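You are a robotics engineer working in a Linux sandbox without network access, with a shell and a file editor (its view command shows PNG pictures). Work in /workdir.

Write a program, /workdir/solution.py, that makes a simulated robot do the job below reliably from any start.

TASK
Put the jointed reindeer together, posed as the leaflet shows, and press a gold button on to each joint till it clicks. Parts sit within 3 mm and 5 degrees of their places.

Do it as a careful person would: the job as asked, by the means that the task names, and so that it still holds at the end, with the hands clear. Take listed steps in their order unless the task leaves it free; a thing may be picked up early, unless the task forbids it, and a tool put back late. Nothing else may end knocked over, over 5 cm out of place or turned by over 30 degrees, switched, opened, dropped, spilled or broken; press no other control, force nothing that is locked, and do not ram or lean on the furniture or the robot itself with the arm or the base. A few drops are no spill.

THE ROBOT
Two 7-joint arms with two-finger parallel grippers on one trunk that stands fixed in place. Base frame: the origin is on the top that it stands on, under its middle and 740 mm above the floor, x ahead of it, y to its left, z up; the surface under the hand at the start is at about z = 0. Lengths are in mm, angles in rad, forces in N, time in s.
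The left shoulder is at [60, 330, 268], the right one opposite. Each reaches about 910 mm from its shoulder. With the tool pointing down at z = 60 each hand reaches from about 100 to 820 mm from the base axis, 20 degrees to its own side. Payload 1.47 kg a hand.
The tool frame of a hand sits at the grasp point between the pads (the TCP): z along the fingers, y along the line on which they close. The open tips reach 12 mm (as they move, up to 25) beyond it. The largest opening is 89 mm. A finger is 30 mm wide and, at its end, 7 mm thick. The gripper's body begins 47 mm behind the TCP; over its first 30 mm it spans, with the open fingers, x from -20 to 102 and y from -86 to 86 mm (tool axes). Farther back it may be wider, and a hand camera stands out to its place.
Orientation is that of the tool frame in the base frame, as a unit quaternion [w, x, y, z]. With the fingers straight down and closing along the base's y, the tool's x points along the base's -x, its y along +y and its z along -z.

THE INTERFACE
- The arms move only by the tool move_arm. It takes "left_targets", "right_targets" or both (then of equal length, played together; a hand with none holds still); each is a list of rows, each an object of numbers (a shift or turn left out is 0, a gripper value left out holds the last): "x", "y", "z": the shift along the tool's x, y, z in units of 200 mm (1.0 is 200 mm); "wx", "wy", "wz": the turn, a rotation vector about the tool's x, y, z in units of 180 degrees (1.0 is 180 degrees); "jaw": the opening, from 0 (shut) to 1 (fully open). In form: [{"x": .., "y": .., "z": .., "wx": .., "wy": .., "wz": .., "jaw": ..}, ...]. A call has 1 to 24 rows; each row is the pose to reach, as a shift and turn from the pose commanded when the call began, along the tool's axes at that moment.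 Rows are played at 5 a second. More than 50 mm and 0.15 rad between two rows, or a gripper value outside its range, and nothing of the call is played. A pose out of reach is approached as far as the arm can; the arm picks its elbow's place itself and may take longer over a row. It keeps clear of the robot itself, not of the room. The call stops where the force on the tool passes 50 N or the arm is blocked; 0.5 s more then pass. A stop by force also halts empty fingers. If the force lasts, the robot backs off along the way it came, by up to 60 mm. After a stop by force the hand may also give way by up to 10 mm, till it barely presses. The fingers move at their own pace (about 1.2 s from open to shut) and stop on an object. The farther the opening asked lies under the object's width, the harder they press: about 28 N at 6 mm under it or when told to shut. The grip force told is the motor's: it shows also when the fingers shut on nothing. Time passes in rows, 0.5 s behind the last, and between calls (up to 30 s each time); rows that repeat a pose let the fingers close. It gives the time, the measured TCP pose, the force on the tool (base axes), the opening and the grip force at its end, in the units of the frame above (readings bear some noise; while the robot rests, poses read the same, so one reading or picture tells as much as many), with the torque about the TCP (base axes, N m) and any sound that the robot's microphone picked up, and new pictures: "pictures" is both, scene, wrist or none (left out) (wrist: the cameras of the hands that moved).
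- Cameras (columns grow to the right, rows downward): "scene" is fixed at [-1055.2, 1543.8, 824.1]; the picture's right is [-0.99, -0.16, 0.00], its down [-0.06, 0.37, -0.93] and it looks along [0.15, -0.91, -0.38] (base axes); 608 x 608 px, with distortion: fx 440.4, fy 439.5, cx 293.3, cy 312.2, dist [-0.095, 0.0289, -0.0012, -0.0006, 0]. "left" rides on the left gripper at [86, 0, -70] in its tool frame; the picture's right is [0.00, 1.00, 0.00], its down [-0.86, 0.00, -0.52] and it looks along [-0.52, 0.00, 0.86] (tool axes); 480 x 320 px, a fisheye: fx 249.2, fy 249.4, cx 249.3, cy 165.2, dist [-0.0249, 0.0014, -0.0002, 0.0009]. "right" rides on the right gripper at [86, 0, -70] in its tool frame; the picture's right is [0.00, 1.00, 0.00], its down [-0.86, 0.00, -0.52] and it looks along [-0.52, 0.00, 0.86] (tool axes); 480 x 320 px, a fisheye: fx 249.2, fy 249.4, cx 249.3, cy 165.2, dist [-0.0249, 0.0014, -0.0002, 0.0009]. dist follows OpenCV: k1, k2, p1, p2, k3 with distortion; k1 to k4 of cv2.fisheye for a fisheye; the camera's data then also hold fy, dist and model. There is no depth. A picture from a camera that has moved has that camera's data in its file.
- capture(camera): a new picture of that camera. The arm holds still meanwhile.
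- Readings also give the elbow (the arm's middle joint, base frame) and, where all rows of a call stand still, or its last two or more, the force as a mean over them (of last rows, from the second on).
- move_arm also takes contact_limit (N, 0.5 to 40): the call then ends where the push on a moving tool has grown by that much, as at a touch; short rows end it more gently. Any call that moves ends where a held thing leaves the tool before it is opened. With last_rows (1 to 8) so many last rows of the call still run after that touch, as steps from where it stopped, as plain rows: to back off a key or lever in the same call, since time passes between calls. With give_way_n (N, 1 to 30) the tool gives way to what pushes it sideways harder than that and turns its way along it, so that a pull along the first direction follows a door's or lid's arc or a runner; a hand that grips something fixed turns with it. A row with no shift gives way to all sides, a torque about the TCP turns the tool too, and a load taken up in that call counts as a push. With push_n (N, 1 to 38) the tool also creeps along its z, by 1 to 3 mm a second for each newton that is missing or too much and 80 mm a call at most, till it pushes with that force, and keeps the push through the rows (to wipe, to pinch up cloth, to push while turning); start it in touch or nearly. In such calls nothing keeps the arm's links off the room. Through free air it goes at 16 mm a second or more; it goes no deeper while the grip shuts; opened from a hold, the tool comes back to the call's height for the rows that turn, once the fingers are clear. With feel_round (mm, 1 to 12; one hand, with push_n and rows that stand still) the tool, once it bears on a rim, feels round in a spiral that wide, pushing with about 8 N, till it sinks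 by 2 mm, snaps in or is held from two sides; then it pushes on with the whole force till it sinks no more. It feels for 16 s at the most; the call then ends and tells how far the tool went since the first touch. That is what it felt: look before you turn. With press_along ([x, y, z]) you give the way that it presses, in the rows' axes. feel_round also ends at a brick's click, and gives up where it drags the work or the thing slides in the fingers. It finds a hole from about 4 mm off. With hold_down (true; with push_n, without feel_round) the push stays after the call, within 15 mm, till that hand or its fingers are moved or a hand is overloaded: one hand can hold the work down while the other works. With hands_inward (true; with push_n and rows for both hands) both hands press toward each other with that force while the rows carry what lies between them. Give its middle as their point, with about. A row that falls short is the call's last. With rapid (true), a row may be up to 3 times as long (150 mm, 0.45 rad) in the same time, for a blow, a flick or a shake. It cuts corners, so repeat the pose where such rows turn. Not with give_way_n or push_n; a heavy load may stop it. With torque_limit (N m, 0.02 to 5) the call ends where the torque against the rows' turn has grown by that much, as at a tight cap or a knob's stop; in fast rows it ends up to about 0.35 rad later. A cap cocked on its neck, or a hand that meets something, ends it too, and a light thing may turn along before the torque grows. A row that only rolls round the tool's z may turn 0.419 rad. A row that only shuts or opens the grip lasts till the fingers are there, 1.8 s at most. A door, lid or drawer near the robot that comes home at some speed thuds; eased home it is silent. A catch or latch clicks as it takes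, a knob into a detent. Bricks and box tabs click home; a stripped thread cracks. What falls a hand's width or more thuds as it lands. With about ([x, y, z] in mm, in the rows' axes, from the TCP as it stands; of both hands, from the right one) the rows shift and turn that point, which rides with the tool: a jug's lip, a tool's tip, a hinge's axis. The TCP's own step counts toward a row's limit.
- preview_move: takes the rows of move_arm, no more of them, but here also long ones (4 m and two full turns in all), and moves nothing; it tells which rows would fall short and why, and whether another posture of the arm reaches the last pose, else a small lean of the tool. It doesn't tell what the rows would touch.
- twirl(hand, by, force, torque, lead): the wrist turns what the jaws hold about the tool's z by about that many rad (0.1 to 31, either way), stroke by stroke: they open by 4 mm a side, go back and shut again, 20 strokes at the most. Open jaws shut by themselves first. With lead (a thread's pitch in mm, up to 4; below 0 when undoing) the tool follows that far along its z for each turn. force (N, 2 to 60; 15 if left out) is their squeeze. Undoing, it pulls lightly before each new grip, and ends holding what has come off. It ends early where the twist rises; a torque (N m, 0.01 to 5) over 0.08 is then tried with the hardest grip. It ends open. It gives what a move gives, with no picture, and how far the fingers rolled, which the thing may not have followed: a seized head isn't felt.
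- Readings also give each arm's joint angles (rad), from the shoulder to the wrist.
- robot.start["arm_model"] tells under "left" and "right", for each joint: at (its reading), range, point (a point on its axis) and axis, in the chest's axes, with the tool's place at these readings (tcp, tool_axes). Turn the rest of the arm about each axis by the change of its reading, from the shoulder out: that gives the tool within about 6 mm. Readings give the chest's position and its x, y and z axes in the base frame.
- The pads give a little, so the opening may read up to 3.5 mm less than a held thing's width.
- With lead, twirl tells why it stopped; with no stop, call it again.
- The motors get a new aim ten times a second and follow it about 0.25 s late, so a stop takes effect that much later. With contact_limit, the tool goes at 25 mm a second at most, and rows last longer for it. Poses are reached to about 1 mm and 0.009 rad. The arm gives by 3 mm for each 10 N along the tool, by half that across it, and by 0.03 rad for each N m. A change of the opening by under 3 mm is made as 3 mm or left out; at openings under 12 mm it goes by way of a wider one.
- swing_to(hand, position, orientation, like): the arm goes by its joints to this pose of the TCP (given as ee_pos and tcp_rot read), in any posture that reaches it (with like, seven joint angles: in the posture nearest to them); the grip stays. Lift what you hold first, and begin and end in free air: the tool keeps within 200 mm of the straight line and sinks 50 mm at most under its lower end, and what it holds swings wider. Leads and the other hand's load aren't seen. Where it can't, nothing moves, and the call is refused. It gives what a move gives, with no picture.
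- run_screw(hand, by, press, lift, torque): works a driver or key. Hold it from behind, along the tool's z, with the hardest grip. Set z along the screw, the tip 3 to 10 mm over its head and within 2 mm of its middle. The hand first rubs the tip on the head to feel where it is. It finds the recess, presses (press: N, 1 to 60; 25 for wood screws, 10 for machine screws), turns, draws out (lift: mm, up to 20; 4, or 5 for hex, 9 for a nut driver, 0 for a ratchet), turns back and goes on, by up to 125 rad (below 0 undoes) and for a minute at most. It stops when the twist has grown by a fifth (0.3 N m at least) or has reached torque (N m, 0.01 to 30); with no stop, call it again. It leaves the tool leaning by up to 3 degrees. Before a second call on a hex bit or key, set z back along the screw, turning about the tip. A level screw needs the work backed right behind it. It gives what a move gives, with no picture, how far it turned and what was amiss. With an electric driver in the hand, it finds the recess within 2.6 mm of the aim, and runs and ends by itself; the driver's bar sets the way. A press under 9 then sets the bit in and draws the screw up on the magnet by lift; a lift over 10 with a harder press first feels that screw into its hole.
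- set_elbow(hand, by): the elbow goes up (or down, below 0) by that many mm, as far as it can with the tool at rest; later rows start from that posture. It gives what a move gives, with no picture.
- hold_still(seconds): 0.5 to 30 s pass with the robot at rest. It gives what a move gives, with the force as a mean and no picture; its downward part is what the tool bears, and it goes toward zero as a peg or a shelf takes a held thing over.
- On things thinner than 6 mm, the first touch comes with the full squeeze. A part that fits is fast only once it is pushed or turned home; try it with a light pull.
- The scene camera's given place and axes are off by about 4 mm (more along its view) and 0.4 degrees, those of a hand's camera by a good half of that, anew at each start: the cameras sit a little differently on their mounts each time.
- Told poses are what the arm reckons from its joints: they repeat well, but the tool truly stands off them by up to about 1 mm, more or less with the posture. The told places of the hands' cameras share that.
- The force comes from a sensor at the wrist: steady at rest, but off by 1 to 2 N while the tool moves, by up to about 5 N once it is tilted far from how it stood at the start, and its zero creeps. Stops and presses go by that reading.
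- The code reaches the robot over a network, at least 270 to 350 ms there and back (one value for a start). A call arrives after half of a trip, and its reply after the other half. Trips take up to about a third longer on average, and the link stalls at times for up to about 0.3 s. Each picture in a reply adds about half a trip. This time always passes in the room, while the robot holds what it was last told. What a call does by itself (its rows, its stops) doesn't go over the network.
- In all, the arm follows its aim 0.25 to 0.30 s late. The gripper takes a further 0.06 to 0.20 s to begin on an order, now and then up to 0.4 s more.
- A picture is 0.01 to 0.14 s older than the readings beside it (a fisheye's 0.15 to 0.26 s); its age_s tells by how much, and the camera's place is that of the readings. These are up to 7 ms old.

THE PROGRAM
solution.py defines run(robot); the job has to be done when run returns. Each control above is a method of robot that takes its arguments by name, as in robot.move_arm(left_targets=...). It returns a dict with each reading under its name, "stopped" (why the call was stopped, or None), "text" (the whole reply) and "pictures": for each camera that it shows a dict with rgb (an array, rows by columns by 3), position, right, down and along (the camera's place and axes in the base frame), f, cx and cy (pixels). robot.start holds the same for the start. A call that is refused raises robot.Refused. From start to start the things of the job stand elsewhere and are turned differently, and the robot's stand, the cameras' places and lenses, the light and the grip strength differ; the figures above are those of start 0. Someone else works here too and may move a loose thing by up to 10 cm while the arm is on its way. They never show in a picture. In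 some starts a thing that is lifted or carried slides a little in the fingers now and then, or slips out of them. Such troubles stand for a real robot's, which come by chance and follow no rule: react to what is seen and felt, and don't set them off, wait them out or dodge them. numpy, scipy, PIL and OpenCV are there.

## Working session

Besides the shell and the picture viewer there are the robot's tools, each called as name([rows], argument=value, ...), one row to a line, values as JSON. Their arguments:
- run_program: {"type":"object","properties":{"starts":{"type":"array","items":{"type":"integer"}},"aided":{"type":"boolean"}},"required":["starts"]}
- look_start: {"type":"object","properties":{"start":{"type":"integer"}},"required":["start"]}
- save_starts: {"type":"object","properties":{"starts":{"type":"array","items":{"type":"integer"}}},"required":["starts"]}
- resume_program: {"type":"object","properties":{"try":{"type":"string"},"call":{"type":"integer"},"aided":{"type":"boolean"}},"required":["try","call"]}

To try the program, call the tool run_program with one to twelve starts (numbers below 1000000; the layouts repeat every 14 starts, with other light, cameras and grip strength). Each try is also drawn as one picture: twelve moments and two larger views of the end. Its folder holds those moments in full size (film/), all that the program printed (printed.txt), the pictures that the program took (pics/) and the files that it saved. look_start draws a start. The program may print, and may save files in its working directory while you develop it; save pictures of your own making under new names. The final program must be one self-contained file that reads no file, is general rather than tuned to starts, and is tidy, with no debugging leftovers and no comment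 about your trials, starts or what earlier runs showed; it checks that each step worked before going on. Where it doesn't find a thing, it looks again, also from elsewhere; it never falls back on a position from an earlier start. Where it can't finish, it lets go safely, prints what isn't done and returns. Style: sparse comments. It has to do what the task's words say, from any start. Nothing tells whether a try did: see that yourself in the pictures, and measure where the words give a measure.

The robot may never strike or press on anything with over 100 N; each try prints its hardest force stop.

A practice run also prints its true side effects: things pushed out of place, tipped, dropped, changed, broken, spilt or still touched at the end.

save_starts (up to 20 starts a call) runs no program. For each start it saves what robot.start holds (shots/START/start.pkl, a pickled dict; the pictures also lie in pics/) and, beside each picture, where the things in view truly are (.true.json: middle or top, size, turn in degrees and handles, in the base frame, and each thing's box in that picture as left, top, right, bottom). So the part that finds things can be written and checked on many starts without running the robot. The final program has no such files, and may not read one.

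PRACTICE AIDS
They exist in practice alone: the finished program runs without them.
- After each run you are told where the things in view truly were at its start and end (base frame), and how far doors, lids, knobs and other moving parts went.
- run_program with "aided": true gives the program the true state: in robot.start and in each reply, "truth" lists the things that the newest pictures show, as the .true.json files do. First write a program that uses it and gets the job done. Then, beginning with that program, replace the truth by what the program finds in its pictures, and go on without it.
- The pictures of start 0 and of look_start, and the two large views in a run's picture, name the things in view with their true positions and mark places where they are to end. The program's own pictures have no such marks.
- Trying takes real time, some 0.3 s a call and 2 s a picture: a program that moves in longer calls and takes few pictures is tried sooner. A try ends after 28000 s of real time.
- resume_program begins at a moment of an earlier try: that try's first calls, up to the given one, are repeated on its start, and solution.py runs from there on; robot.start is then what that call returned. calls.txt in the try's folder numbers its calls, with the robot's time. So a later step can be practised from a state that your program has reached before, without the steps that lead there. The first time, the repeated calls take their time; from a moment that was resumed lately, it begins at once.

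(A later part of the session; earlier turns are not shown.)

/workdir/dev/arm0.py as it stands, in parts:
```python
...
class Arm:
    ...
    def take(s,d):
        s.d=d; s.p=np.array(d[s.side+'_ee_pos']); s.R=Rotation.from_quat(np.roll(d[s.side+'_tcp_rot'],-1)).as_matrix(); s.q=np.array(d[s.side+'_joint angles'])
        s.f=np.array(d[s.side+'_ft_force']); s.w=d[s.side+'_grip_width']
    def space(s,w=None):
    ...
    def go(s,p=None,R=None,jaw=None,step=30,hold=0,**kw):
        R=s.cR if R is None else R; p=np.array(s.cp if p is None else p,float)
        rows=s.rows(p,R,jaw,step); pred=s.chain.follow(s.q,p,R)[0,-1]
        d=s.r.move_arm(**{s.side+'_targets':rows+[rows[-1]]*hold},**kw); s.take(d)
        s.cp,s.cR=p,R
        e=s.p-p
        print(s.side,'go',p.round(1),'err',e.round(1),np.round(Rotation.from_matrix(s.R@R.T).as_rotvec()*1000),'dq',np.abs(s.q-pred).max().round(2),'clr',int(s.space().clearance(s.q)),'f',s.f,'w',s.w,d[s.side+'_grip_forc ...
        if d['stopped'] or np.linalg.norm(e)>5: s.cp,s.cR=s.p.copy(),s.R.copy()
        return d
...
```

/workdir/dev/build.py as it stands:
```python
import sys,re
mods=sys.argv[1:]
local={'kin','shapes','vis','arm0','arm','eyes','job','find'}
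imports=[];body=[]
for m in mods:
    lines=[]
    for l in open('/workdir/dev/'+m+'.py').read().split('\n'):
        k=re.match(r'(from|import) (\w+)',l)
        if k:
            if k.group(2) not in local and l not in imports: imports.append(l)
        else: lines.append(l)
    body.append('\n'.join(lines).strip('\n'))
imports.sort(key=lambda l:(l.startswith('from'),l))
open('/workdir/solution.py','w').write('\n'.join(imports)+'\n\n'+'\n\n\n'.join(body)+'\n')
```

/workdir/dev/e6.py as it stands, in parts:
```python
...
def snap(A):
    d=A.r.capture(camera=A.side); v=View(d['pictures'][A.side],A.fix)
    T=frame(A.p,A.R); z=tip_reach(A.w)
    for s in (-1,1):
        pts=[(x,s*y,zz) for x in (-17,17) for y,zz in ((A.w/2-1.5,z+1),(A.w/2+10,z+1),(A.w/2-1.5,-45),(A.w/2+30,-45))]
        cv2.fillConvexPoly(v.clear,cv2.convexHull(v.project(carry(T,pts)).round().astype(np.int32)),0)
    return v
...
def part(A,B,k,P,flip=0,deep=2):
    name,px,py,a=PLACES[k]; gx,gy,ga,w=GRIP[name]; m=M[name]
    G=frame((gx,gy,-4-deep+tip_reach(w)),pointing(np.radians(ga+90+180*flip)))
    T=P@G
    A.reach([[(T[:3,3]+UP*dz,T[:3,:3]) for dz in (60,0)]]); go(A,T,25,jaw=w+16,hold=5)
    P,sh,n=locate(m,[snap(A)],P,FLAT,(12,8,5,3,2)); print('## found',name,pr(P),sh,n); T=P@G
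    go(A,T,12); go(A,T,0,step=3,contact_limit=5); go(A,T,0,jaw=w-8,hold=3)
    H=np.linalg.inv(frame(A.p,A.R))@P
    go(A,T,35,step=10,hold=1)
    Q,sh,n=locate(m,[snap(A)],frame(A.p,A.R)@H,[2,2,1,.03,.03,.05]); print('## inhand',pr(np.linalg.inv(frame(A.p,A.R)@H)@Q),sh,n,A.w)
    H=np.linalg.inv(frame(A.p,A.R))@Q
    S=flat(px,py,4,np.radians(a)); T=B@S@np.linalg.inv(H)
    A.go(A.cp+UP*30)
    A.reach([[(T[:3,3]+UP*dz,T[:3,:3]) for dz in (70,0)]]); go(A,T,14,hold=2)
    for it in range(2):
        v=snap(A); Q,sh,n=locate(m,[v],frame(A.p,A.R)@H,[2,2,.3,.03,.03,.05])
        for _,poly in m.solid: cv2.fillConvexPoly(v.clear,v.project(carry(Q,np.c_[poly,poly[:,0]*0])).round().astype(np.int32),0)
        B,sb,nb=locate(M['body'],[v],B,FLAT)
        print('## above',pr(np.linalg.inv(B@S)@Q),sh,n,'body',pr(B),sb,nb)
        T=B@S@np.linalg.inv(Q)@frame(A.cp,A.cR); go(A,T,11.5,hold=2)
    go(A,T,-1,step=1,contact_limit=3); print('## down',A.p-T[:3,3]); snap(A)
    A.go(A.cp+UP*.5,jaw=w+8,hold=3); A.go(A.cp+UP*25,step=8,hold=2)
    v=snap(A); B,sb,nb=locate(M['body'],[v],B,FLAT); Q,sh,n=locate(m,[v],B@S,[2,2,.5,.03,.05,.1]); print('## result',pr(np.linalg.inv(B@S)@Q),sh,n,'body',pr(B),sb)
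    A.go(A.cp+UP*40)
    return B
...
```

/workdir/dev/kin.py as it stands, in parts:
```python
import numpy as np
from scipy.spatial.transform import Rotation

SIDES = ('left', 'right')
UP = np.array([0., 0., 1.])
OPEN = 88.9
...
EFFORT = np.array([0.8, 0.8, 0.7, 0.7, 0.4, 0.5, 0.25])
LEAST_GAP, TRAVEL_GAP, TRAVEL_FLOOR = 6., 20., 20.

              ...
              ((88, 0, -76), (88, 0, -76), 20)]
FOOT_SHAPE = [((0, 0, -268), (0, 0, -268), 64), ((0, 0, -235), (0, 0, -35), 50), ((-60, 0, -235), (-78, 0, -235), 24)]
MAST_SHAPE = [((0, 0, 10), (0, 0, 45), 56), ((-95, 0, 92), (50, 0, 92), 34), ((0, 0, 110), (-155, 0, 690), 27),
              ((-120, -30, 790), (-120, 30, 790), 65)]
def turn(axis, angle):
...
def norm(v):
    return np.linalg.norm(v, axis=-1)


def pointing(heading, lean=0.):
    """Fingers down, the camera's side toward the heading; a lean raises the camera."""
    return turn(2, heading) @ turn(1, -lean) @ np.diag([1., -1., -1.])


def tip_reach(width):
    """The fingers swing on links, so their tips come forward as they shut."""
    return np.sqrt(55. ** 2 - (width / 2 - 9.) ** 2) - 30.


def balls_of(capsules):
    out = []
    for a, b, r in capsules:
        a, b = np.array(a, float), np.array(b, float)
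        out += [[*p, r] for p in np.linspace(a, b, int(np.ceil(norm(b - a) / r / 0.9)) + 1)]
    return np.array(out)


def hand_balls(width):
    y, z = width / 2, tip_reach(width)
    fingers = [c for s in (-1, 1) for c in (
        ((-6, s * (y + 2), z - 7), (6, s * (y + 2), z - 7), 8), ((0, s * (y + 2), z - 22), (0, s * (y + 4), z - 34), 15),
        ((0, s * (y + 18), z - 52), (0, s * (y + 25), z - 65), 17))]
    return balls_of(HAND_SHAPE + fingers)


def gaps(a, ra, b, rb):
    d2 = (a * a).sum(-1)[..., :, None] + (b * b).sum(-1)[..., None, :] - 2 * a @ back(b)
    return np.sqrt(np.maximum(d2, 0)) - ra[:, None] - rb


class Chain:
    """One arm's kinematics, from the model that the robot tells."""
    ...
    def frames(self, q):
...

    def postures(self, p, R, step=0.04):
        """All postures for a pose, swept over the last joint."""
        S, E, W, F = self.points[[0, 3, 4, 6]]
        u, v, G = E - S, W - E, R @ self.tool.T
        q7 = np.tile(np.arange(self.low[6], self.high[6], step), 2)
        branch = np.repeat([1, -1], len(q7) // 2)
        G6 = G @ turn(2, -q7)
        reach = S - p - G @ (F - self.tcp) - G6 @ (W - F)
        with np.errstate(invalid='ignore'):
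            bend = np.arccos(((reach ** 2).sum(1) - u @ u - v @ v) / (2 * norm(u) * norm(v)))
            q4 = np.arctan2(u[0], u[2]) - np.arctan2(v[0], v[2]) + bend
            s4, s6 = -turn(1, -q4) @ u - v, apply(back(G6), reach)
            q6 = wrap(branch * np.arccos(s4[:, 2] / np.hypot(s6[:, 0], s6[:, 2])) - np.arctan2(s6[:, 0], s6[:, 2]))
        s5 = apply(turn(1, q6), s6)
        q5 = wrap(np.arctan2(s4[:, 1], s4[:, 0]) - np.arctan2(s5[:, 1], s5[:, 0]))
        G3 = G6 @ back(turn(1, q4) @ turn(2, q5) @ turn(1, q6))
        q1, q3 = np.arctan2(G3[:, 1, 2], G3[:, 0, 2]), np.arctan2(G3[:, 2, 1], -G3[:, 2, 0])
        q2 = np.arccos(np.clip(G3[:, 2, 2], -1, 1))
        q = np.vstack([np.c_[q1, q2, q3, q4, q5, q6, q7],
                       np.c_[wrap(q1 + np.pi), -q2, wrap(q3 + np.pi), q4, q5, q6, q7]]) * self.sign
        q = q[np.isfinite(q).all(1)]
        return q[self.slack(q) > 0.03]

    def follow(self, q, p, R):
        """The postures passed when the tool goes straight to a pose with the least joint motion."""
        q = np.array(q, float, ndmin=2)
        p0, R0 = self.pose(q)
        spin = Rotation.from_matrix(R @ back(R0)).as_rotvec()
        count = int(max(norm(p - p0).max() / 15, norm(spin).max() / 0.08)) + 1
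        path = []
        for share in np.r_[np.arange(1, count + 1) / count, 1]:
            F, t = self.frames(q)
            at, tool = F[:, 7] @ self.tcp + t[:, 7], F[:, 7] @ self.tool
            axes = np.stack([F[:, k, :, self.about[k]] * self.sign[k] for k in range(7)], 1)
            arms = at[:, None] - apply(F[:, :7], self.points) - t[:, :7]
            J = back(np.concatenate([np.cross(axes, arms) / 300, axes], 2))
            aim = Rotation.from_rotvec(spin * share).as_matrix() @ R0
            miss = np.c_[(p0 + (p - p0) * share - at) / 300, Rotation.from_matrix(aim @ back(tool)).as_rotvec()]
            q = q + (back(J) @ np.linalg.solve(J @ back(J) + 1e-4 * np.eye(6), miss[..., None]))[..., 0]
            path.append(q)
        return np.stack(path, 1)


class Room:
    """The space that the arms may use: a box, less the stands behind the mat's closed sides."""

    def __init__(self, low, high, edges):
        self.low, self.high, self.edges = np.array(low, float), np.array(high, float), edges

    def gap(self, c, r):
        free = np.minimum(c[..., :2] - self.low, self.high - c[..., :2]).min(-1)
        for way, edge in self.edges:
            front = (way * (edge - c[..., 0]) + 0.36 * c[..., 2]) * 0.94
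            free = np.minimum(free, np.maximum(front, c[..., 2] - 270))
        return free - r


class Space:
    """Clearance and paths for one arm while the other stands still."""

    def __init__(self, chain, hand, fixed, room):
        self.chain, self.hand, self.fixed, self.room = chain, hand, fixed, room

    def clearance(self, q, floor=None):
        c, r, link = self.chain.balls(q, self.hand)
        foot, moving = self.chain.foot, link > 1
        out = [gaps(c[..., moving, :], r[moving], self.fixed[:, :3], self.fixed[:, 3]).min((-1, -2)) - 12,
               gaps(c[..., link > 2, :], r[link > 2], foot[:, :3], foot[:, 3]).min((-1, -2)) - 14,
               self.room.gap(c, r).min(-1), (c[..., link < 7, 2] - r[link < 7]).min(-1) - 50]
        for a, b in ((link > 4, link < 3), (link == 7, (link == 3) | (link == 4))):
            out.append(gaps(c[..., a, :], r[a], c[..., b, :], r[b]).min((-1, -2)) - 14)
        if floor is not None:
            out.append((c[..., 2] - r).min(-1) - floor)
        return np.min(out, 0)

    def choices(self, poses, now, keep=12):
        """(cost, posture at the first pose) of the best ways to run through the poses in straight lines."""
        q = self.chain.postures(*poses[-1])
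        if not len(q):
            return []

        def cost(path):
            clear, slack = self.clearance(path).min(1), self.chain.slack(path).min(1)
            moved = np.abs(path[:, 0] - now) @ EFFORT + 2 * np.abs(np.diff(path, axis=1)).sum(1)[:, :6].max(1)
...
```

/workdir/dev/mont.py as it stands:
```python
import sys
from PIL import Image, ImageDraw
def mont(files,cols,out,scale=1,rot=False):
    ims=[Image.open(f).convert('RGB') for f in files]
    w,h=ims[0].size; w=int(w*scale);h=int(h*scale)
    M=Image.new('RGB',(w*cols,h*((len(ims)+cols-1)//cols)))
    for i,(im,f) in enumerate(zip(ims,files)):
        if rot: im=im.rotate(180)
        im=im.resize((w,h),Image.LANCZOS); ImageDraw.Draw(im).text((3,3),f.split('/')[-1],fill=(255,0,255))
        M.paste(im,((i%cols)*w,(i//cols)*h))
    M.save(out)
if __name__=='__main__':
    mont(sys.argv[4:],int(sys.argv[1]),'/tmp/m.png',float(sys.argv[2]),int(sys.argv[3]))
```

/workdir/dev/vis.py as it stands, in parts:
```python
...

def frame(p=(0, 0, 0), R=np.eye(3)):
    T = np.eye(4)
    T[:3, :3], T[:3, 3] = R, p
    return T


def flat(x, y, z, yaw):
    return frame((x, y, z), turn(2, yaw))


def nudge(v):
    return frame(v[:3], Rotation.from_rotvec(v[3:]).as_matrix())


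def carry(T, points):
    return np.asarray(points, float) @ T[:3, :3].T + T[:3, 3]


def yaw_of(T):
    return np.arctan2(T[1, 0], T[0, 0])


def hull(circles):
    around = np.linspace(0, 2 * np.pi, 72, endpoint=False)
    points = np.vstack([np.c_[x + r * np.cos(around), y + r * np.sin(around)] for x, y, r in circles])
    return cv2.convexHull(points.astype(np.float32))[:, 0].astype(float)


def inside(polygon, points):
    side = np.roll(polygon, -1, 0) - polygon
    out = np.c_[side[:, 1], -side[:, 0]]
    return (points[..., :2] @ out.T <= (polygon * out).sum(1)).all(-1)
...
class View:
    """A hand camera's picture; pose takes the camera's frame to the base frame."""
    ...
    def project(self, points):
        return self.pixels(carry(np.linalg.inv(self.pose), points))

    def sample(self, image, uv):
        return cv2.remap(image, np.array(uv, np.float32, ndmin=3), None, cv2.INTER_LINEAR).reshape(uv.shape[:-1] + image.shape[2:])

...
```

View /tmp/m.png

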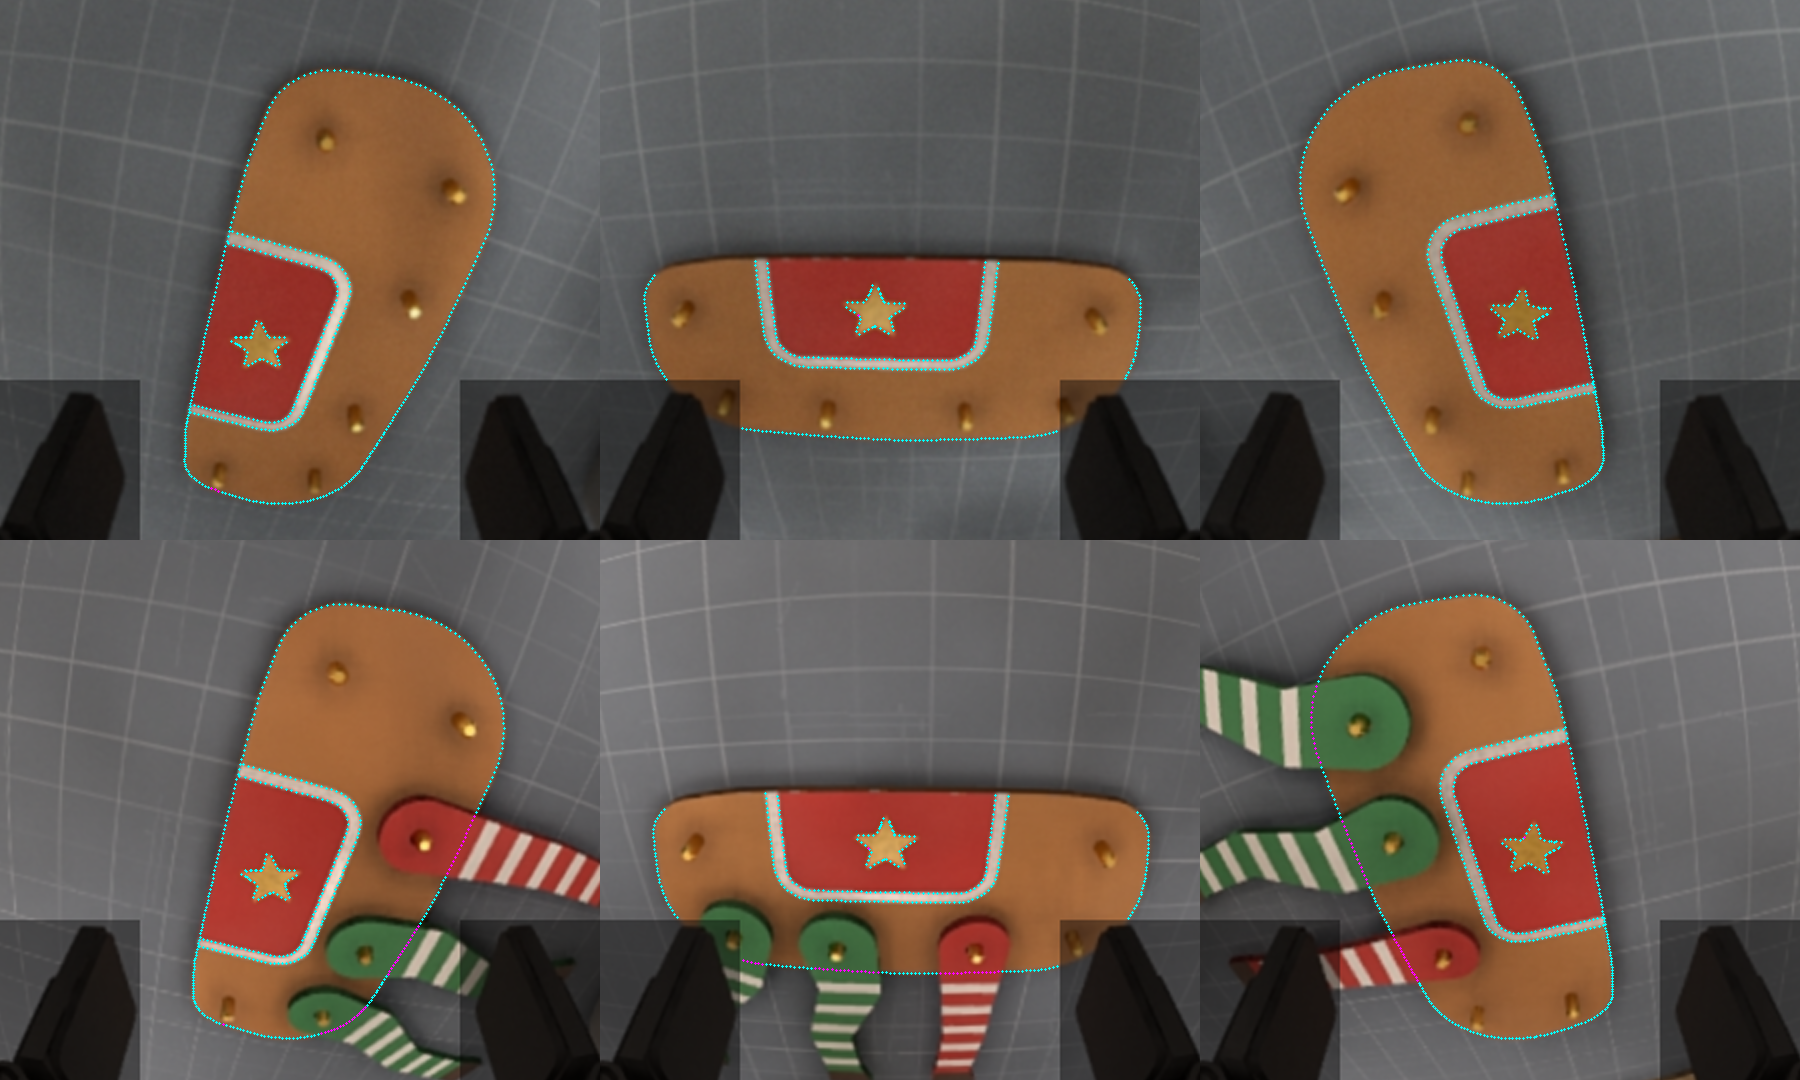

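```bash
cd /workdir/dev; mkdir -p old; cp kin.py vis.py shapes.py old/; mv e?.py arm0.py base.py kin0.py geo*.py pegs*.py reach.py rect.py old/
python3 - <<'EOF'
s=open('kin.py').read()
a=s.index('class Room:')
s=s[:a]
s=s.replace('''def pointing(heading, lean=0.):''','''def frame(p=(0, 0, 0), R=np.eye(3)):
    T = np.eye(4)
    T[:3, :3], T[:3, 3] = R, p
    return T


def flat(x, y, z, yaw=0.):
    return frame((x, y, z), turn(2, yaw))


def nudge(v):
    return frame(v[:3], Rotation.from_rotvec(v[3:]).as_matrix())


def raised(T, by):
    return frame(UP * by) @ T


def carry(T, points):
    return np.asarray(points, float) @ T[:3, :3].T + T[:3, 3]


def yaw_of(T):
    return np.arctan2(T[1, 0], T[0, 0])


def spin_of(T):
    return Rotation.from_matrix(T[:3, :3]).as_rotvec()


def pointing(heading, lean=0.):''')
s=s.replace('def postures(self, p, R, step=0.04):\n        """All postures for a pose, swept over the last joint."""\n','def postures(self, T, step=0.04):\n        """All postures for a pose, swept over the last joint."""\n        p, R = T[:3, 3], T[:3, :3]\n')
s=s.replace('def follow(self, q, p, R):','def follow(self, q, T):').replace("        q = np.array(q, float, ndmin=2)\n","        q, p, R = np.array(q, float, ndmin=2), T[:3, 3], T[:3, :3]\n")
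s=s.replace("import numpy as np\n","import numpy as np\nfrom numpy.linalg import inv\n")
s=s.replace("LEAST_GAP, TRAVEL_GAP, TRAVEL_FLOOR = 6., 20., 20.","LEAST_GAP, TRAVEL_GAP, TRAVEL_FLOOR = 5., 22., 26.")
s=s.replace("FOOT_SHAPE = [((0, 0, -268), (0, 0, -268), 64), ((0, 0, -235), (0, 0, -35), 50),","FOOT_SHAPE = [((0, 0, -260), (0, 0, -35), 50),")
s+='''class Room:
    """The space that the arms may use: a box, less the stands behind the mat's closed sides."""

    def __init__(self, low, high, edges=()):
        self.low, self.high, self.edges = np.array(low, float), np.array(high, float), edges

    def gap(self, c, r):
        free = np.minimum(c[..., :2] - self.low, self.high - c[..., :2]).min(-1)
        for way, edge in self.edges:
            front = (way * (edge - c[..., 0]) + 0.36 * c[..., 2]) * 0.94
            free = np.minimum(free, np.maximum(front, c[..., 2] - 270))
        return free - r


class Space:
    """Clearance and paths for one arm while the other stands still."""

    def __init__(self, chain, hand, fixed, room):
        self.chain, self.hand, self.fixed, self.room = chain, hand, fixed, room

    def clearance(self, q):
        c, r, link = self.chain.balls(q, self.hand)
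        foot, moving = self.chain.foot, link > 1
        out = [gaps(c[..., moving, :], r[moving], self.fixed[:, :3], self.fixed[:, 3]).min((-1, -2)) - 12,
               gaps(c[..., link > 2, :], r[link > 2], foot[:, :3], foot[:, 3]).min((-1, -2)) - 14,
               self.room.gap(c, r).min(-1), (c[..., link < 7, 2] - r[link < 7]).min(-1) - 40]
        for a, b in ((link > 4, link < 3), (link == 7, (link == 3) | (link == 4))):
            out.append(gaps(c[..., a, :], r[a], c[..., b, :], r[b]).min((-1, -2)) - 14)
        return np.min(out, 0)

    def lowest(self, q):
        c, r, _ = self.chain.balls(q, self.hand)
        return (c[..., 2] - r).min(-1)

    def strain(self, path):
        """How tight and how awkward runs of postures are; infinite where they can't be played."""
        clear, slack, q = self.clearance(path).min(1), self.chain.slack(path).min(1), path[:, 0]
        R, t = self.chain.frames(q)
        elbow = (R[:, 3] @ self.chain.points[3] + t[:, 3])[:, 2]
        total = (np.maximum(35 - clear, 0) ** 2 / 80 + np.maximum(0.3 - slack, 0) * 15 + np.maximum(480 - elbow, 0) / 60
                 + 3 * np.abs(q[:, 4]) + 2 * np.maximum(np.abs(q[:, 2]) - 1.2, 0)
                 + 2 * np.abs(np.diff(path, axis=1)).sum(1)[:, :6].max(1))
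        return np.where((clear > LEAST_GAP) & (slack > 0.06), total, np.inf)

    def choices(self, poses, now=None, keep=10):
        """(cost, posture at the first pose) of the ways to run through the poses in straight lines."""
        def cost(path):
            return self.strain(path) + (0 if now is None else np.abs(path[:, 0] - now) @ EFFORT)

        q = self.chain.postures(poses[-1])
        first = cost(q[:, None])
        picked = []
        while len(picked) < keep and np.isfinite(first).any():
            picked.append(q[first.argmin()])
            first[np.abs(q - picked[-1]).max(1) < 0.2] = np.inf
        if not picked:
            return []
        path = np.array(picked)[:, None]
        for pose in poses[-2::-1]:
            path = np.concatenate([self.chain.follow(path[:, 0], pose)[:, ::-1], path], 1)
        q = path[:, 0]
        total = cost(path) + np.maximum(TRAVEL_GAP - self.clearance(q), 0)
        good = np.isfinite(total) & (norm(self.chain.pose(q)[0] - poses[0][:3, 3]) < 2)
        return list(zip(total[good], q[good]))

    def route(self, start, goal, rng, gap, floor, tries=300):
        """Postures that lead from start to goal along free straight lines in joint space, or None."""
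        ends = np.array([start, goal])
        have, height = self.clearance(ends), self.lowest(ends)

        def free(a, b):
            q = np.linspace(a, b, int(np.abs(b - a) @ EFFORT / 0.035) + 2)
            away = np.maximum(np.abs(q[:, None] - ends)[..., :6].max(-1) - 0.1, 0)
            bad = np.flatnonzero((self.clearance(q) < np.minimum((have + 25 * away).min(1), gap) - 2)
                                 | (self.lowest(q) < np.minimum((height + 25 * away).min(1), floor) - 2))
            return (q[-1], True) if not len(bad) else (q[max(bad[0] - 2, 0)], False)

        if free(start, goal)[1]:
            return [start, goal]
        trees = [[(start, None)], [(goal, None)]]
        for n in range(tries):
            spread = rng.uniform(0.1, min(0.3 + n / 60, 1.5))
            aim = np.clip(start + (goal - start) * rng.random() + spread * rng.normal(size=7),
                          self.chain.low + 0.1, self.chain.high - 0.1)
            for tree in trees[::1 if n % 2 else -1]:
                near = tree[int((np.abs(np.array([node[0] for node in tree]) - aim) @ EFFORT).argmin())]
                aim, met = free(near[0], aim)
                tree.append((aim, near))
            if met:
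                break
        else:
            return None
        path = []
        for tree in trees:
            node, path = tree[-1], path[::-1]
            while node:
                path.append(node[0])
                node = node[1]
        for _ in range(40):
            i, j = sorted(rng.choice(len(path) - 1, 2))
            a, b = (path[k] + (path[k + 1] - path[k]) * rng.random() for k in (i, j))
            if j > i and free(a, b)[1]:
                path[i + 1:j + 1] = [a, b]
        out = [0]
        while out[-1] < len(path) - 1:
            last = out[-1]
            out.append(next(j for j in range(len(path) - 1, last, -1) if j == last + 1 or free(path[last], path[j])[1]))
        return [path[i] for i in out]
'''
open('kin.py','w').write(s)
s=open('vis.py').read()
s=s[:s.index('def frame(')]+s[s.index('def hull('):]
s=s.replace('np.linalg.inv','inv')
s=s.replace('''    def sample(self, image, uv):''','''    def hide(self, points):
        cv2.fillConvexPoly(self.clear, cv2.convexHull(self.project(points).round().astype(np.int32)), 0)

    def hide_balls(self, balls):
        around = np.linspace(0, 2 * np.pi, 12, endpoint=False)[:, None]
        for *centre, radius in balls:
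            way = centre - self.pose[:3, 3]
            if way @ self.pose[:3, 2] > 0.2 * norm(way):
                _, u, v = np.linalg.svd([way])[2]
                self.hide(centre + (radius + 6) * (u * np.cos(around) + v * np.sin(around)))

    def hide_fingers(self, tool, width):
        y, z = width / 2, tip_reach(width)
        for side in (-1, 1):
            for section in ([(y - 2, z + 1), (y + 10, z + 1), (y - 2, z - 42), (y + 17, z - 42)],
                            [(y - 2, z - 38), (y + 20, z - 38), (0, -70), (80, -70)]):
                self.hide(carry(tool, [(x, side * a, b) for x in (-17, 17) for a, b in section]))

    def sample(self, image, uv):''')
open('vis.py','w').write(s)
EOF
cat > arm.py <<'EOF'
from vis import *


class Trouble(Exception):
    """A step did not work."""


class Arm:
    """One arm: its readings, straight moves, planned swings and pictures."""

    def __init__(self, robot, side):
        self.robot, self.side, self.chain = robot, side, Chain(robot.start, side)
        self.other = self.room = None
        self.floor, self.fix, self.load, self.trail = TRAVEL_FLOOR, np.eye(4), np.zeros((0, 4)), []
        self.rng = np.random.default_rng(0)
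        self.read(robot.start)
        self.aim = self.pose
        self.mount = inv(self.pose) @ View(robot.start['pictures'][side]).told

    def read(self, reply):
        turned = Rotation.from_quat(np.roll(reply[self.side + '_tcp_rot'], -1))
        self.pose = frame(reply[self.side + '_ee_pos'], turned.as_matrix())
        self.q, self.width = np.array(reply[self.side + '_joint angles']), reply[self.side + '_grip_width']
        self.force = np.array(reply[self.side + '_ft_force'])

    def balls(self):
        c, r, _ = self.chain.balls(self.q, hand_balls(self.width))
        return np.vstack([np.c_[c, r], self.chain.foot])

    def space(self, width=None):
        hand = np.vstack([hand_balls(width or self.width), self.load])
        return Space(self.chain, hand, np.vstack([self.other.balls(), balls_of(MAST_SHAPE)]), self.room)

    def move(self, goal=None, width=None, step=30., hold=0, **options):
        """Goes straight to the goal. Returns the robot's last reply."""
        goal = self.aim if goal is None else goal
        while True:
            start, way = self.aim, inv(self.aim) @ goal
            way = np.r_[way[:3, 3], spin_of(way)]
            count = int(max(norm(way[:3]) / step, norm(way[3:]) / 0.12)) + 1
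            shares = np.r_[np.arange(1, count + 1) / count, [1] * hold][:24]
            jaw = {} if width is None else {'jaw': min(width / OPEN, 1.)}
            rows = [dict(zip(('x', 'y', 'z', 'wx', 'wy', 'wz'), (s * way / np.repeat([200, np.pi], 3)).tolist()), **jaw)
                    for s in shares]
            reply = self.robot.move_arm(**{self.side + '_targets': rows}, **options)
            self.read(reply)
            self.aim = start @ nudge(way * shares[-1])
            LOG(self.side, 'move', self.aim[:3, 3].round(1), 'err', (self.pose - self.aim)[:3, 3].round(1), 'f', self.force, 'w', self.width, 'clr', int(self.space().clearance(self.q)), EXTRA(reply))
            if "on the row's line" in reply['text']:
                self.aim = start @ nudge(way * ((inv(start) @ self.pose)[:3, 3] @ way[:3]) / max(way[:3] @ way[:3], 1e-6))
            elif reply['stopped'] or norm((self.pose - self.aim)[:3, 3]) > 12:
                self.aim = self.pose
                if 'contact_limit' not in options:
                    raise Trouble(reply['stopped'] or 'the arm fell short')
            if reply['stopped'] or shares[-1] == 1:
                return reply

    def swing(self, goal, gap):
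        path = self.space().route(self.q, goal, self.rng, gap, self.floor)
        if not path:
            LOG('NOROUTE', gap, self.q, goal)
            return False
        for a, b in zip(path, path[1:]):
            for q in np.linspace(a, b, int(np.abs(b - a)[:6].max() / 1.2) + 2)[1:]:
                p, R = self.chain.pose(q)
                try:
                    reply = self.robot.swing_to(hand=self.side, position=p.tolist(), like=q.tolist(),
                                                orientation=np.roll(Rotation.from_matrix(R).as_quat(), 1).tolist())
                except self.robot.Refused:
                    LOG('REFUSED', self.side, gap, self.q, q, self.width)
                    return False
                self.read(reply)
                LOG(self.side, 'swing', p.round(), q, 'dq', np.abs(self.q - q).max().round(2), 'clr', int(self.space().clearance(self.q)), EXTRA(reply))
                self.aim = self.pose if reply['stopped'] else frame(p, R)
                if reply['stopped']:
                    raise Trouble(reply['stopped'])
        return True

    def entry(self, pose):
        """A pose in free air from which the tool can go straight to the given one."""
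        hand = self.space().hand
        pose = raised(pose, max(self.floor + 10 - (carry(pose, hand[:, :3])[:, 2] - hand[:, 3]).min(), 0))
        for column, room in ((self.chain.shoulder, 135), (self.other.chain.shoulder, 115), (np.zeros(3), 125)):
            away = carry(pose, hand[:, :3])[:, :2] - column[:2]
            way = away.mean(0) / norm(away.mean(0))
            pose = flat(*way * max(room - (norm(away) - hand[:, 3]).min(), 0), 0) @ pose
        return pose

    def plans(self, options, width=None, moving=True):
        """(cost, option, poses, posture), best first, for options that are (penalty, poses to run through)."""
        space, found = self.space(width), []
        for index in np.argsort([penalty for penalty, _ in options], kind='stable'):
            penalty, poses = options[index]
            if penalty + 2 >= min([plan[0] for plan in found], default=np.inf):
                break
            poses = [self.entry(poses[0]), *poses]
            found += [(cost + penalty, index, poses, q) for cost, q in space.choices(poses, self.q if moving else None)]
        return sorted(found, key=lambda plan: plan[0])

    def enter(self, plans, width=None):
        """Brings the tool to the first pose of the best option that it can get to. Returns which one that is."""
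        self.retreat()
        if width and width < self.width - 3:
            self.move(width=width)
        for gap in (TRAVEL_GAP + 14, TRAVEL_GAP):
            for cost, index, poses, q in plans[:4]:
                LOG('plan', round(cost, 1), index)
                if self.swing(q, gap):
                    self.trail = [poses[0]]
                    self.move(poses[1], width, hold=2)
                    self.trail.append(poses[1])
                    return index
        raise Trouble('no way there for the %s arm' % self.side)

    def retreat(self):
        while self.trail:
            pose = self.trail.pop()
            if norm((pose - self.aim)[:3, 3]) > 3:
                self.move(pose)

    def look(self):
        view = View(self.robot.capture(camera=self.side)['pictures'][self.side], self.fix)
        view.tool = view.told @ inv(self.mount)
        view.hide_fingers(view.tool, self.width)
        view.hide_balls(np.vstack([self.space().fixed, self.chain.foot, self.balls()[:len(self.chain.link)]]))
        return view
EOF
cat > dbg0.py <<'EOF'
import pickle
import time
np.set_printoptions(suppress=True, precision=2, linewidth=250)
LOGF = open('log.txt', 'w')
def LOG(*a):
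    print('%5.0f' % time.process_time(), *a, file=LOGF, flush=True)
def EXTRA(d):
    return ' / '.join(l for l in d['text'].split('\n') if not l.startswith(('left_','right_','chest','head pan','truth')) and 'allow a turn' not in l)[:400]
def PR(T): return '%s yaw %.1f tilt %s'%(T[:3,3].round(2),np.degrees(yaw_of(T)),np.degrees(T[2,:2]).round(1))
EOF
cat > e7.py <<'EOF'
def run(robot):
    A=[Arm(robot,s) for s in SIDES]; out=[]
    for a,b in (A,A[::-1]): a.other=b; a.room=Room([-250,-520],[620,520]); a.floor=280
    for a in A:
        a.move(raised(a.aim,max(310-a.aim[2,3],0)))
        s=np.sign(a.chain.shoulder[1])
        a.enter(a.plans([(0,[frame((290,330*s,320),pointing(h))]) for h in np.arange(0,6.2,.52)]))
    for a in A:
        s=np.sign(a.chain.shoulder[1])
        for p,h in (((290,90*s,320),0.5*s),((290,400*s,320),-.5*s)):
            a.enter(a.plans([(0,[frame(p,pointing(h,0.2))])]))
            d=robot.capture(camera=a.side); LOG(list(d))
            out.append(dict(pic=d['pictures'][a.side],truth=d.get('truth'),clear=a.look().clear))
    pickle.dump(out,open('views.pkl','wb'))
EOF
python3 build.py kin shapes vis arm dbg0 e7
```

```text
(no output)
```

run_program(starts=[0,1,4,8], aided=true)

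```text
start 0: the program crashed; ended at 1 s after 1 calls; force stops 0; side effects: none; picture: runs/011_start0/film.png
truly, at the start (base frame, mm): reindeer body middle [196.0, -420.0, 7.0], turned -91.0 degrees; reindeer hind leg middle [188.0, -72.0, 14.0], turned -72.0 degrees; reindeer hind leg middle [223.0, -181.0, 14.0], turned -72.0 degrees; reindeer foreleg middle [205.0, -127.0, 14.0], turned -72.0 degrees; reindeer foreleg middle [240.0, -236.0, 14.0], turned -72.0 degrees; reindeer tail middle [194.0, -599.0, 14.0], turned -90.0 degrees; reindeer head middle [209.0, -695.0, 14.0], turned -90.0 degrees; snap button middle [18.0, -558.0, 5.0], turned -86.0 degrees; snap button middle [14.0, -625.0, 5.0], turned -87.0 degrees; snap button middle [32.0, -589.0, 5.0], turned -86.0 degrees; ribbed rest middle [205.0, -655.0, 6.0], turned 0.0 degrees; ribbed rest middle [213.0, -154.0, 6.0], turned 18.0 degrees
truly, at the end (base frame, mm): reindeer body middle [196.0, -420.0, 7.0], turned -91.0 degrees; reindeer hind leg middle [188.0, -72.0, 14.0], turned -72.0 degrees; reindeer hind leg middle [223.0, -181.0, 14.0], turned -72.0 degrees; reindeer foreleg middle [205.0, -127.0, 14.0], turned -72.0 degrees; reindeer foreleg middle [240.0, -236.0, 14.0], turned -72.0 degrees; reindeer tail middle [194.0, -599.0, 14.0], turned -90.0 degrees; reindeer head middle [209.0, -695.0, 14.0], turned -90.0 degrees; snap button middle [18.0, -558.0, 5.0], turned -86.0 degrees; snap button middle [14.0, -625.0, 5.0], turned -87.0 degrees; snap button middle [32.0, -589.0, 5.0], turned -86.0 degrees; ribbed rest middle [205.0, -655.0, 6.0], turned 0.0 degrees; ribbed rest middle [213.0, -154.0, 6.0], turned 18.0 degrees
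Traceback (most recent call last):
  File "solution.py", line 637, in run
    a.enter(a.plans([(0,[frame((290,330*s,320),pointing(h))]) for h in np.arange(0,6.2,.52)]))
    ~~~~~~~^^^^^^^^^^^^^^^^^^^^^^^^^^^^^^^^^^^^^^^^^^^^^^^^^^^^^^^^^^^^^^^^^^^^^^^^^^^^^^^^^^^
  File "solution.py", line 606, in enter
    raise Trouble('no way there for the %s arm' % self.side)
<run_path>.Trouble: no way there for the left arm

start 1: the program crashed; ended at 2 s after 1 calls; force stops 0; side effects: none; picture: runs/011_start1/film.png
truly, at the start (base frame, mm): reindeer body middle [144.0, -75.0, 7.0], turned 93.0 degrees; reindeer hind leg middle [215.0, -455.0, 14.0], turned 91.0 degrees; reindeer hind leg middle [213.0, -341.0, 14.0], turned 91.0 degrees; reindeer foreleg middle [214.0, -397.0, 14.0], turned 91.0 degrees; reindeer foreleg middle [212.0, -283.0, 14.0], turned 91.0 degrees; reindeer tail middle [231.0, 81.0, 14.0], turned 91.0 degrees; reindeer head middle [214.0, 177.0, 14.0], turned 91.0 degrees; snap button middle [288.0, 18.0, 5.0], turned 99.0 degrees; snap button middle [288.0, -201.0, 5.0], turned 69.0 degrees; snap button middle [312.0, 105.0, 5.0], turned 107.0 degrees; snap button middle [331.0, -169.0, 5.0], turned 91.0 degrees; snap button middle [368.0, 130.0, 5.0], turned 87.0 degrees; snap button middle [372.0, -349.0, 5.0], turned 56.0 degrees; ribbed rest middle [214.0, -369.0, 6.0], turned -179.0 degrees; ribbed rest middle [218.0, 137.0, 6.0], turned -179.0 degrees
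truly, at the end (base frame, mm): reindeer body middle [144.0, -75.0, 7.0], turned 93.0 degrees; reindeer hind leg middle [215.0, -455.0, 14.0], turned 91.0 degrees; reindeer hind leg middle [213.0, -341.0, 14.0], turned 91.0 degrees; reindeer foreleg middle [214.0, -397.0, 14.0], turned 91.0 degrees; reindeer foreleg middle [212.0, -283.0, 14.0], turned 91.0 degrees; reindeer tail middle [231.0, 81.0, 14.0], turned 91.0 degrees; reindeer head middle [214.0, 177.0, 14.0], turned 91.0 degrees; snap button middle [288.0, 18.0, 5.0], turned 99.0 degrees; snap button middle [288.0, -201.0, 5.0], turned 69.0 degrees; snap button middle [312.0, 105.0, 5.0], turned 107.0 degrees; snap button middle [331.0, -169.0, 5.0], turned 91.0 degrees; snap button middle [368.0, 130.0, 5.0], turned 87.0 degrees; snap button middle [372.0, -349.0, 5.0], turned 56.0 degrees; ribbed rest middle [214.0, -369.0, 6.0], turned -179.0 degrees
Traceback (most recent call last):
  File "solution.py", line 637, in run
    a.enter(a.plans([(0,[frame((290,330*s,320),pointing(h))]) for h in np.arange(0,6.2,.52)]))
    ~~~~~~~^^^^^^^^^^^^^^^^^^^^^^^^^^^^^^^^^^^^^^^^^^^^^^^^^^^^^^^^^^^^^^^^^^^^^^^^^^^^^^^^^^^
  File "solution.py", line 606, in enter
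    raise Trouble('no way there for the %s arm' % self.side)
<run_path>.Trouble: no way there for the left arm

start 4: the program crashed; ended at 1 s after 1 calls; force stops 0; side effects: none; picture: runs/011_start4/film.png
truly, at the start (base frame, mm): reindeer body middle [214.0, -278.0, 7.0], turned -57.0 degrees; reindeer hind leg middle [234.0, 38.0, 14.0], turned -98.0 degrees; reindeer hind leg middle [218.0, -75.0, 14.0], turned -98.0 degrees; reindeer foreleg middle [225.0, -19.0, 14.0], turned -98.0 degrees; reindeer foreleg middle [209.0, -132.0, 14.0], turned -98.0 degrees; reindeer tail middle [276.0, -465.0, 14.0], turned -93.0 degrees; reindeer head middle [286.0, -561.0, 14.0], turned -93.0 degrees; snap button middle [92.0, -500.0, 5.0], turned -82.0 degrees; snap button middle [148.0, -575.0, 5.0], turned -60.0 degrees; snap button middle [48.0, -486.0, 5.0], turned -62.0 degrees; leaflet middle [492.0, -225.0, 131.0], turned -88.0 degrees; ribbed rest middle [285.0, -521.0, 6.0], turned -3.0 degrees; ribbed rest middle [221.0, -47.0, 6.0], turned -8.0 degrees
truly, at the end (base frame, mm): reindeer body middle [214.0, -278.0, 7.0], turned -57.0 degrees; reindeer hind leg middle [234.0, 38.0, 14.0], turned -98.0 degrees; reindeer hind leg middle [218.0, -75.0, 14.0], turned -98.0 degrees; reindeer foreleg middle [225.0, -19.0, 14.0], turned -98.0 degrees; reindeer foreleg middle [209.0, -132.0, 14.0], turned -98.0 degrees; reindeer tail middle [276.0, -465.0, 14.0], turned -93.0 degrees; reindeer head middle [286.0, -561.0, 14.0], turned -93.0 degrees; snap button middle [92.0, -500.0, 5.0], turned -82.0 degrees; snap button middle [148.0, -575.0, 5.0], turned -60.0 degrees; snap button middle [48.0, -486.0, 5.0], turned -62.0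 degrees; leaflet middle [492.0, -225.0, 131.0], turned -88.0 degrees; ribbed rest middle [285.0, -521.0, 6.0], turned -3.0 degrees; ribbed rest middle [221.0, -47.0, 6.0], turned -8.0 degrees
Traceback (most recent call last):
  File "solution.py", line 637, in run
    a.enter(a.plans([(0,[frame((290,330*s,320),pointing(h))]) for h in np.arange(0,6.2,.52)]))
    ~~~~~~~^^^^^^^^^^^^^^^^^^^^^^^^^^^^^^^^^^^^^^^^^^^^^^^^^^^^^^^^^^^^^^^^^^^^^^^^^^^^^^^^^^^
  File "solution.py", line 606, in enter
    raise Trouble('no way there for the %s arm' % self.side)
<run_path>.Trouble: no way there for the left arm

start 8: the program crashed; ended at 1 s after 1 calls; force stops 0; side effects: none; picture: runs/011_start8/film.png
truly, at the start (base frame, mm): reindeer body middle [214.0, -5.0, 7.0], turned -62.0 degrees; reindeer hind leg middle [268.0, 360.0, 14.0], turned -83.0 degrees; reindeer hind leg middle [282.0, 247.0, 14.0], turned -83.0 degrees; reindeer foreleg middle [274.0, 303.0, 14.0], turned -83.0 degrees; reindeer foreleg middle [288.0, 190.0, 14.0], turned -83.0 degrees; reindeer tail middle [182.0, -182.0, 14.0], turned -97.0 degrees; reindeer head middle [186.0, -279.0, 14.0], turned -97.0 degrees; snap button middle [157.0, 166.0, 5.0], turned -99.0 degrees; leaflet middle [509.0, -15.0, 131.0], turned -88.0 degrees; ribbed rest middle [278.0, 275.0, 6.0], turned 7.0 degrees; ribbed rest middle [187.0, -239.0, 6.0], turned -7.0 degrees
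truly, at the end (base frame, mm): reindeer body middle [214.0, -5.0, 7.0], turned -62.0 degrees; reindeer hind leg middle [268.0, 360.0, 14.0], turned -83.0 degrees; reindeer hind leg middle [282.0, 247.0, 14.0], turned -83.0 degrees; reindeer foreleg middle [274.0, 303.0, 14.0], turned -83.0 degrees; reindeer foreleg middle [288.0, 190.0, 14.0], turned -83.0 degrees; reindeer tail middle [182.0, -182.0, 14.0], turned -97.0 degrees; reindeer head middle [186.0, -279.0, 14.0], turned -97.0 degrees; snap button middle [157.0, 166.0, 5.0], turned -99.0 degrees; leaflet middle [509.0, -15.0, 131.0], turned -88.0 degrees; ribbed rest middle [278.0, 275.0, 6.0], turned 7.0 degrees; ribbed rest middle [187.0, -239.0, 6.0], turned -7.0 degrees
Traceback (most recent call last):
  File "solution.py", line 637, in run
    a.enter(a.plans([(0,[frame((290,330*s,320),pointing(h))]) for h in np.arange(0,6.2,.52)]))
    ~~~~~~~^^^^^^^^^^^^^^^^^^^^^^^^^^^^^^^^^^^^^^^^^^^^^^^^^^^^^^^^^^^^^^^^^^^^^^^^^^^^^^^^^^^
  File "solution.py", line 606, in enter
    raise Trouble('no way there for the %s arm' % self.side)
<run_path>.Trouble: no way there for the left arm
```

```bash
cd /workdir; for d in $(ls -d runs/*|tail -4); do ls $d; cut -c1-200 $(find $d -name log.txt); done | head -60; python3 dev/mont.py 4 0.9 0 $(for d in $(ls -d runs/*|tail -4); do ls $d/pics/*.png | tail -n 8 | sed -n '1p;3p;5p;7p'; done)
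```

```text
calls.txt
film
film.png
log.txt
pics
printed.txt
solution.py
    0 left move [462.1  -3.7 310. ] err [-0.2  0.3 -0.9] f [ 0.1  0.2 -0.1] w 88.8 clr 110 time: 1.0
    1 plan 2.1 7
    4 NOROUTE 36.0 [ 0.48  0.15  0.23  1.63 -0.04  1.37 -2.42] [ 0.03 -0.87 -0.02  2.46 -0.01  1.55 -2.63]
    4 plan 2.2 8
    6 NOROUTE 36.0 [ 0.48  0.15  0.23  1.63 -0.04  1.37 -2.42] [ 0.03 -0.87 -0.02  2.46 -0.01  1.55 -2.11]
    6 plan 2.3 9
    9 NOROUTE 36.0 [ 0.48  0.15  0.23  1.63 -0.04  1.37 -2.42] [ 0.03 -0.87 -0.02  2.46 -0.01  1.55 -1.59]
    9 plan 2.4 10
   12 NOROUTE 36.0 [ 0.48  0.15  0.23  1.63 -0.04  1.37 -2.42] [ 0.03 -0.87 -0.02  2.46 -0.01  1.55 -1.07]
   12 plan 2.1 7
   14 NOROUTE 22.0 [ 0.48  0.15  0.23  1.63 -0.04  1.37 -2.42] [ 0.03 -0.87 -0.02  2.46 -0.01  1.55 -2.63]
   14 plan 2.2 8
   17 NOROUTE 22.0 [ 0.48  0.15  0.23  1.63 -0.04  1.37 -2.42] [ 0.03 -0.87 -0.02  2.46 -0.01  1.55 -2.11]
   17 plan 2.3 9
   19 NOROUTE 22.0 [ 0.48  0.15  0.23  1.63 -0.04  1.37 -2.42] [ 0.03 -0.87 -0.02  2.46 -0.01  1.55 -1.59]
   19 plan 2.4 10
   22 NOROUTE 22.0 [ 0.48  0.15  0.23  1.63 -0.04  1.37 -2.42] [ 0.03 -0.87 -0.02  2.46 -0.01  1.55 -1.07]
calls.txt
film
film.png
log.txt
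pics
printed.txt
solution.py
    0 left move [553.1   7.9 310. ] err [ 0.1 -0.2 -0.4] f [-0.1  0.1 -0.2] w 88.8 clr 24 time: 1.6
    1 plan 2.6 7
    4 NOROUTE 36.0 [ 0.21  0.45  0.52  1.27 -0.22  1.48 -2.44] [ 0.03 -0.87 -0.02  2.46 -0.01  1.55 -2.63]
    4 plan 2.7 8
    7 NOROUTE 36.0 [ 0.21  0.45  0.52  1.27 -0.22  1.48 -2.44] [ 0.03 -0.87 -0.02  2.46 -0.01  1.55 -2.11]
    7 plan 2.8 9
   10 NOROUTE 36.0 [ 0.21  0.45  0.52  1.27 -0.22  1.48 -2.44] [ 0.03 -0.87 -0.02  2.46 -0.01  1.55 -1.59]
   10 plan 2.9 10
   13 NOROUTE 36.0 [ 0.21  0.45  0.52  1.27 -0.22  1.48 -2.44] [ 0.03 -0.87 -0.02  2.46 -0.01  1.55 -1.07]
   13 plan 2.6 7
   16 NOROUTE 22.0 [ 0.21  0.45  0.52  1.27 -0.22  1.48 -2.44] [ 0.03 -0.87 -0.02  2.46 -0.01  1.55 -2.63]
   16 plan 2.7 8
   19 NOROUTE 22.0 [ 0.21  0.45  0.52  1.27 -0.22  1.48 -2.44] [ 0.03 -0.87 -0.02  2.46 -0.01  1.55 -2.11]
   19 plan 2.8 9
   22 NOROUTE 22.0 [ 0.21  0.45  0.52  1.27 -0.22  1.48 -2.44] [ 0.03 -0.87 -0.02  2.46 -0.01  1.55 -1.59]
   22 plan 2.9 10
   25 NOROUTE 22.0 [ 0.21  0.45  0.52  1.27 -0.22  1.48 -2.44] [ 0.03 -0.87 -0.02  2.46 -0.01  1.55 -1.07]
calls.txt
film
film.png
log.txt
pics
printed.txt
solution.py
    0 left move [462.2 -27.5 321.4] err [0.  0.1 0. ] f [0.  0.1 0. ] w 88.8 clr 110 time: 1.0
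    1 plan 2.3 7
    3 NOROUTE 36.0 [ 0.46  0.22  0.31  1.52 -0.07  1.42 -2.37] [ 0.03 -0.87 -0.02  2.46 -0.01  1.55 -2.63]
    3 plan 2.3 8
    6 NOROUTE 36.0 [ 0.46  0.22  0.31  1.52 -0.07  1.42 -2.37] [ 0.03 -0.87 -0.02  2.46 -0.01  1.55 -2.11]
```

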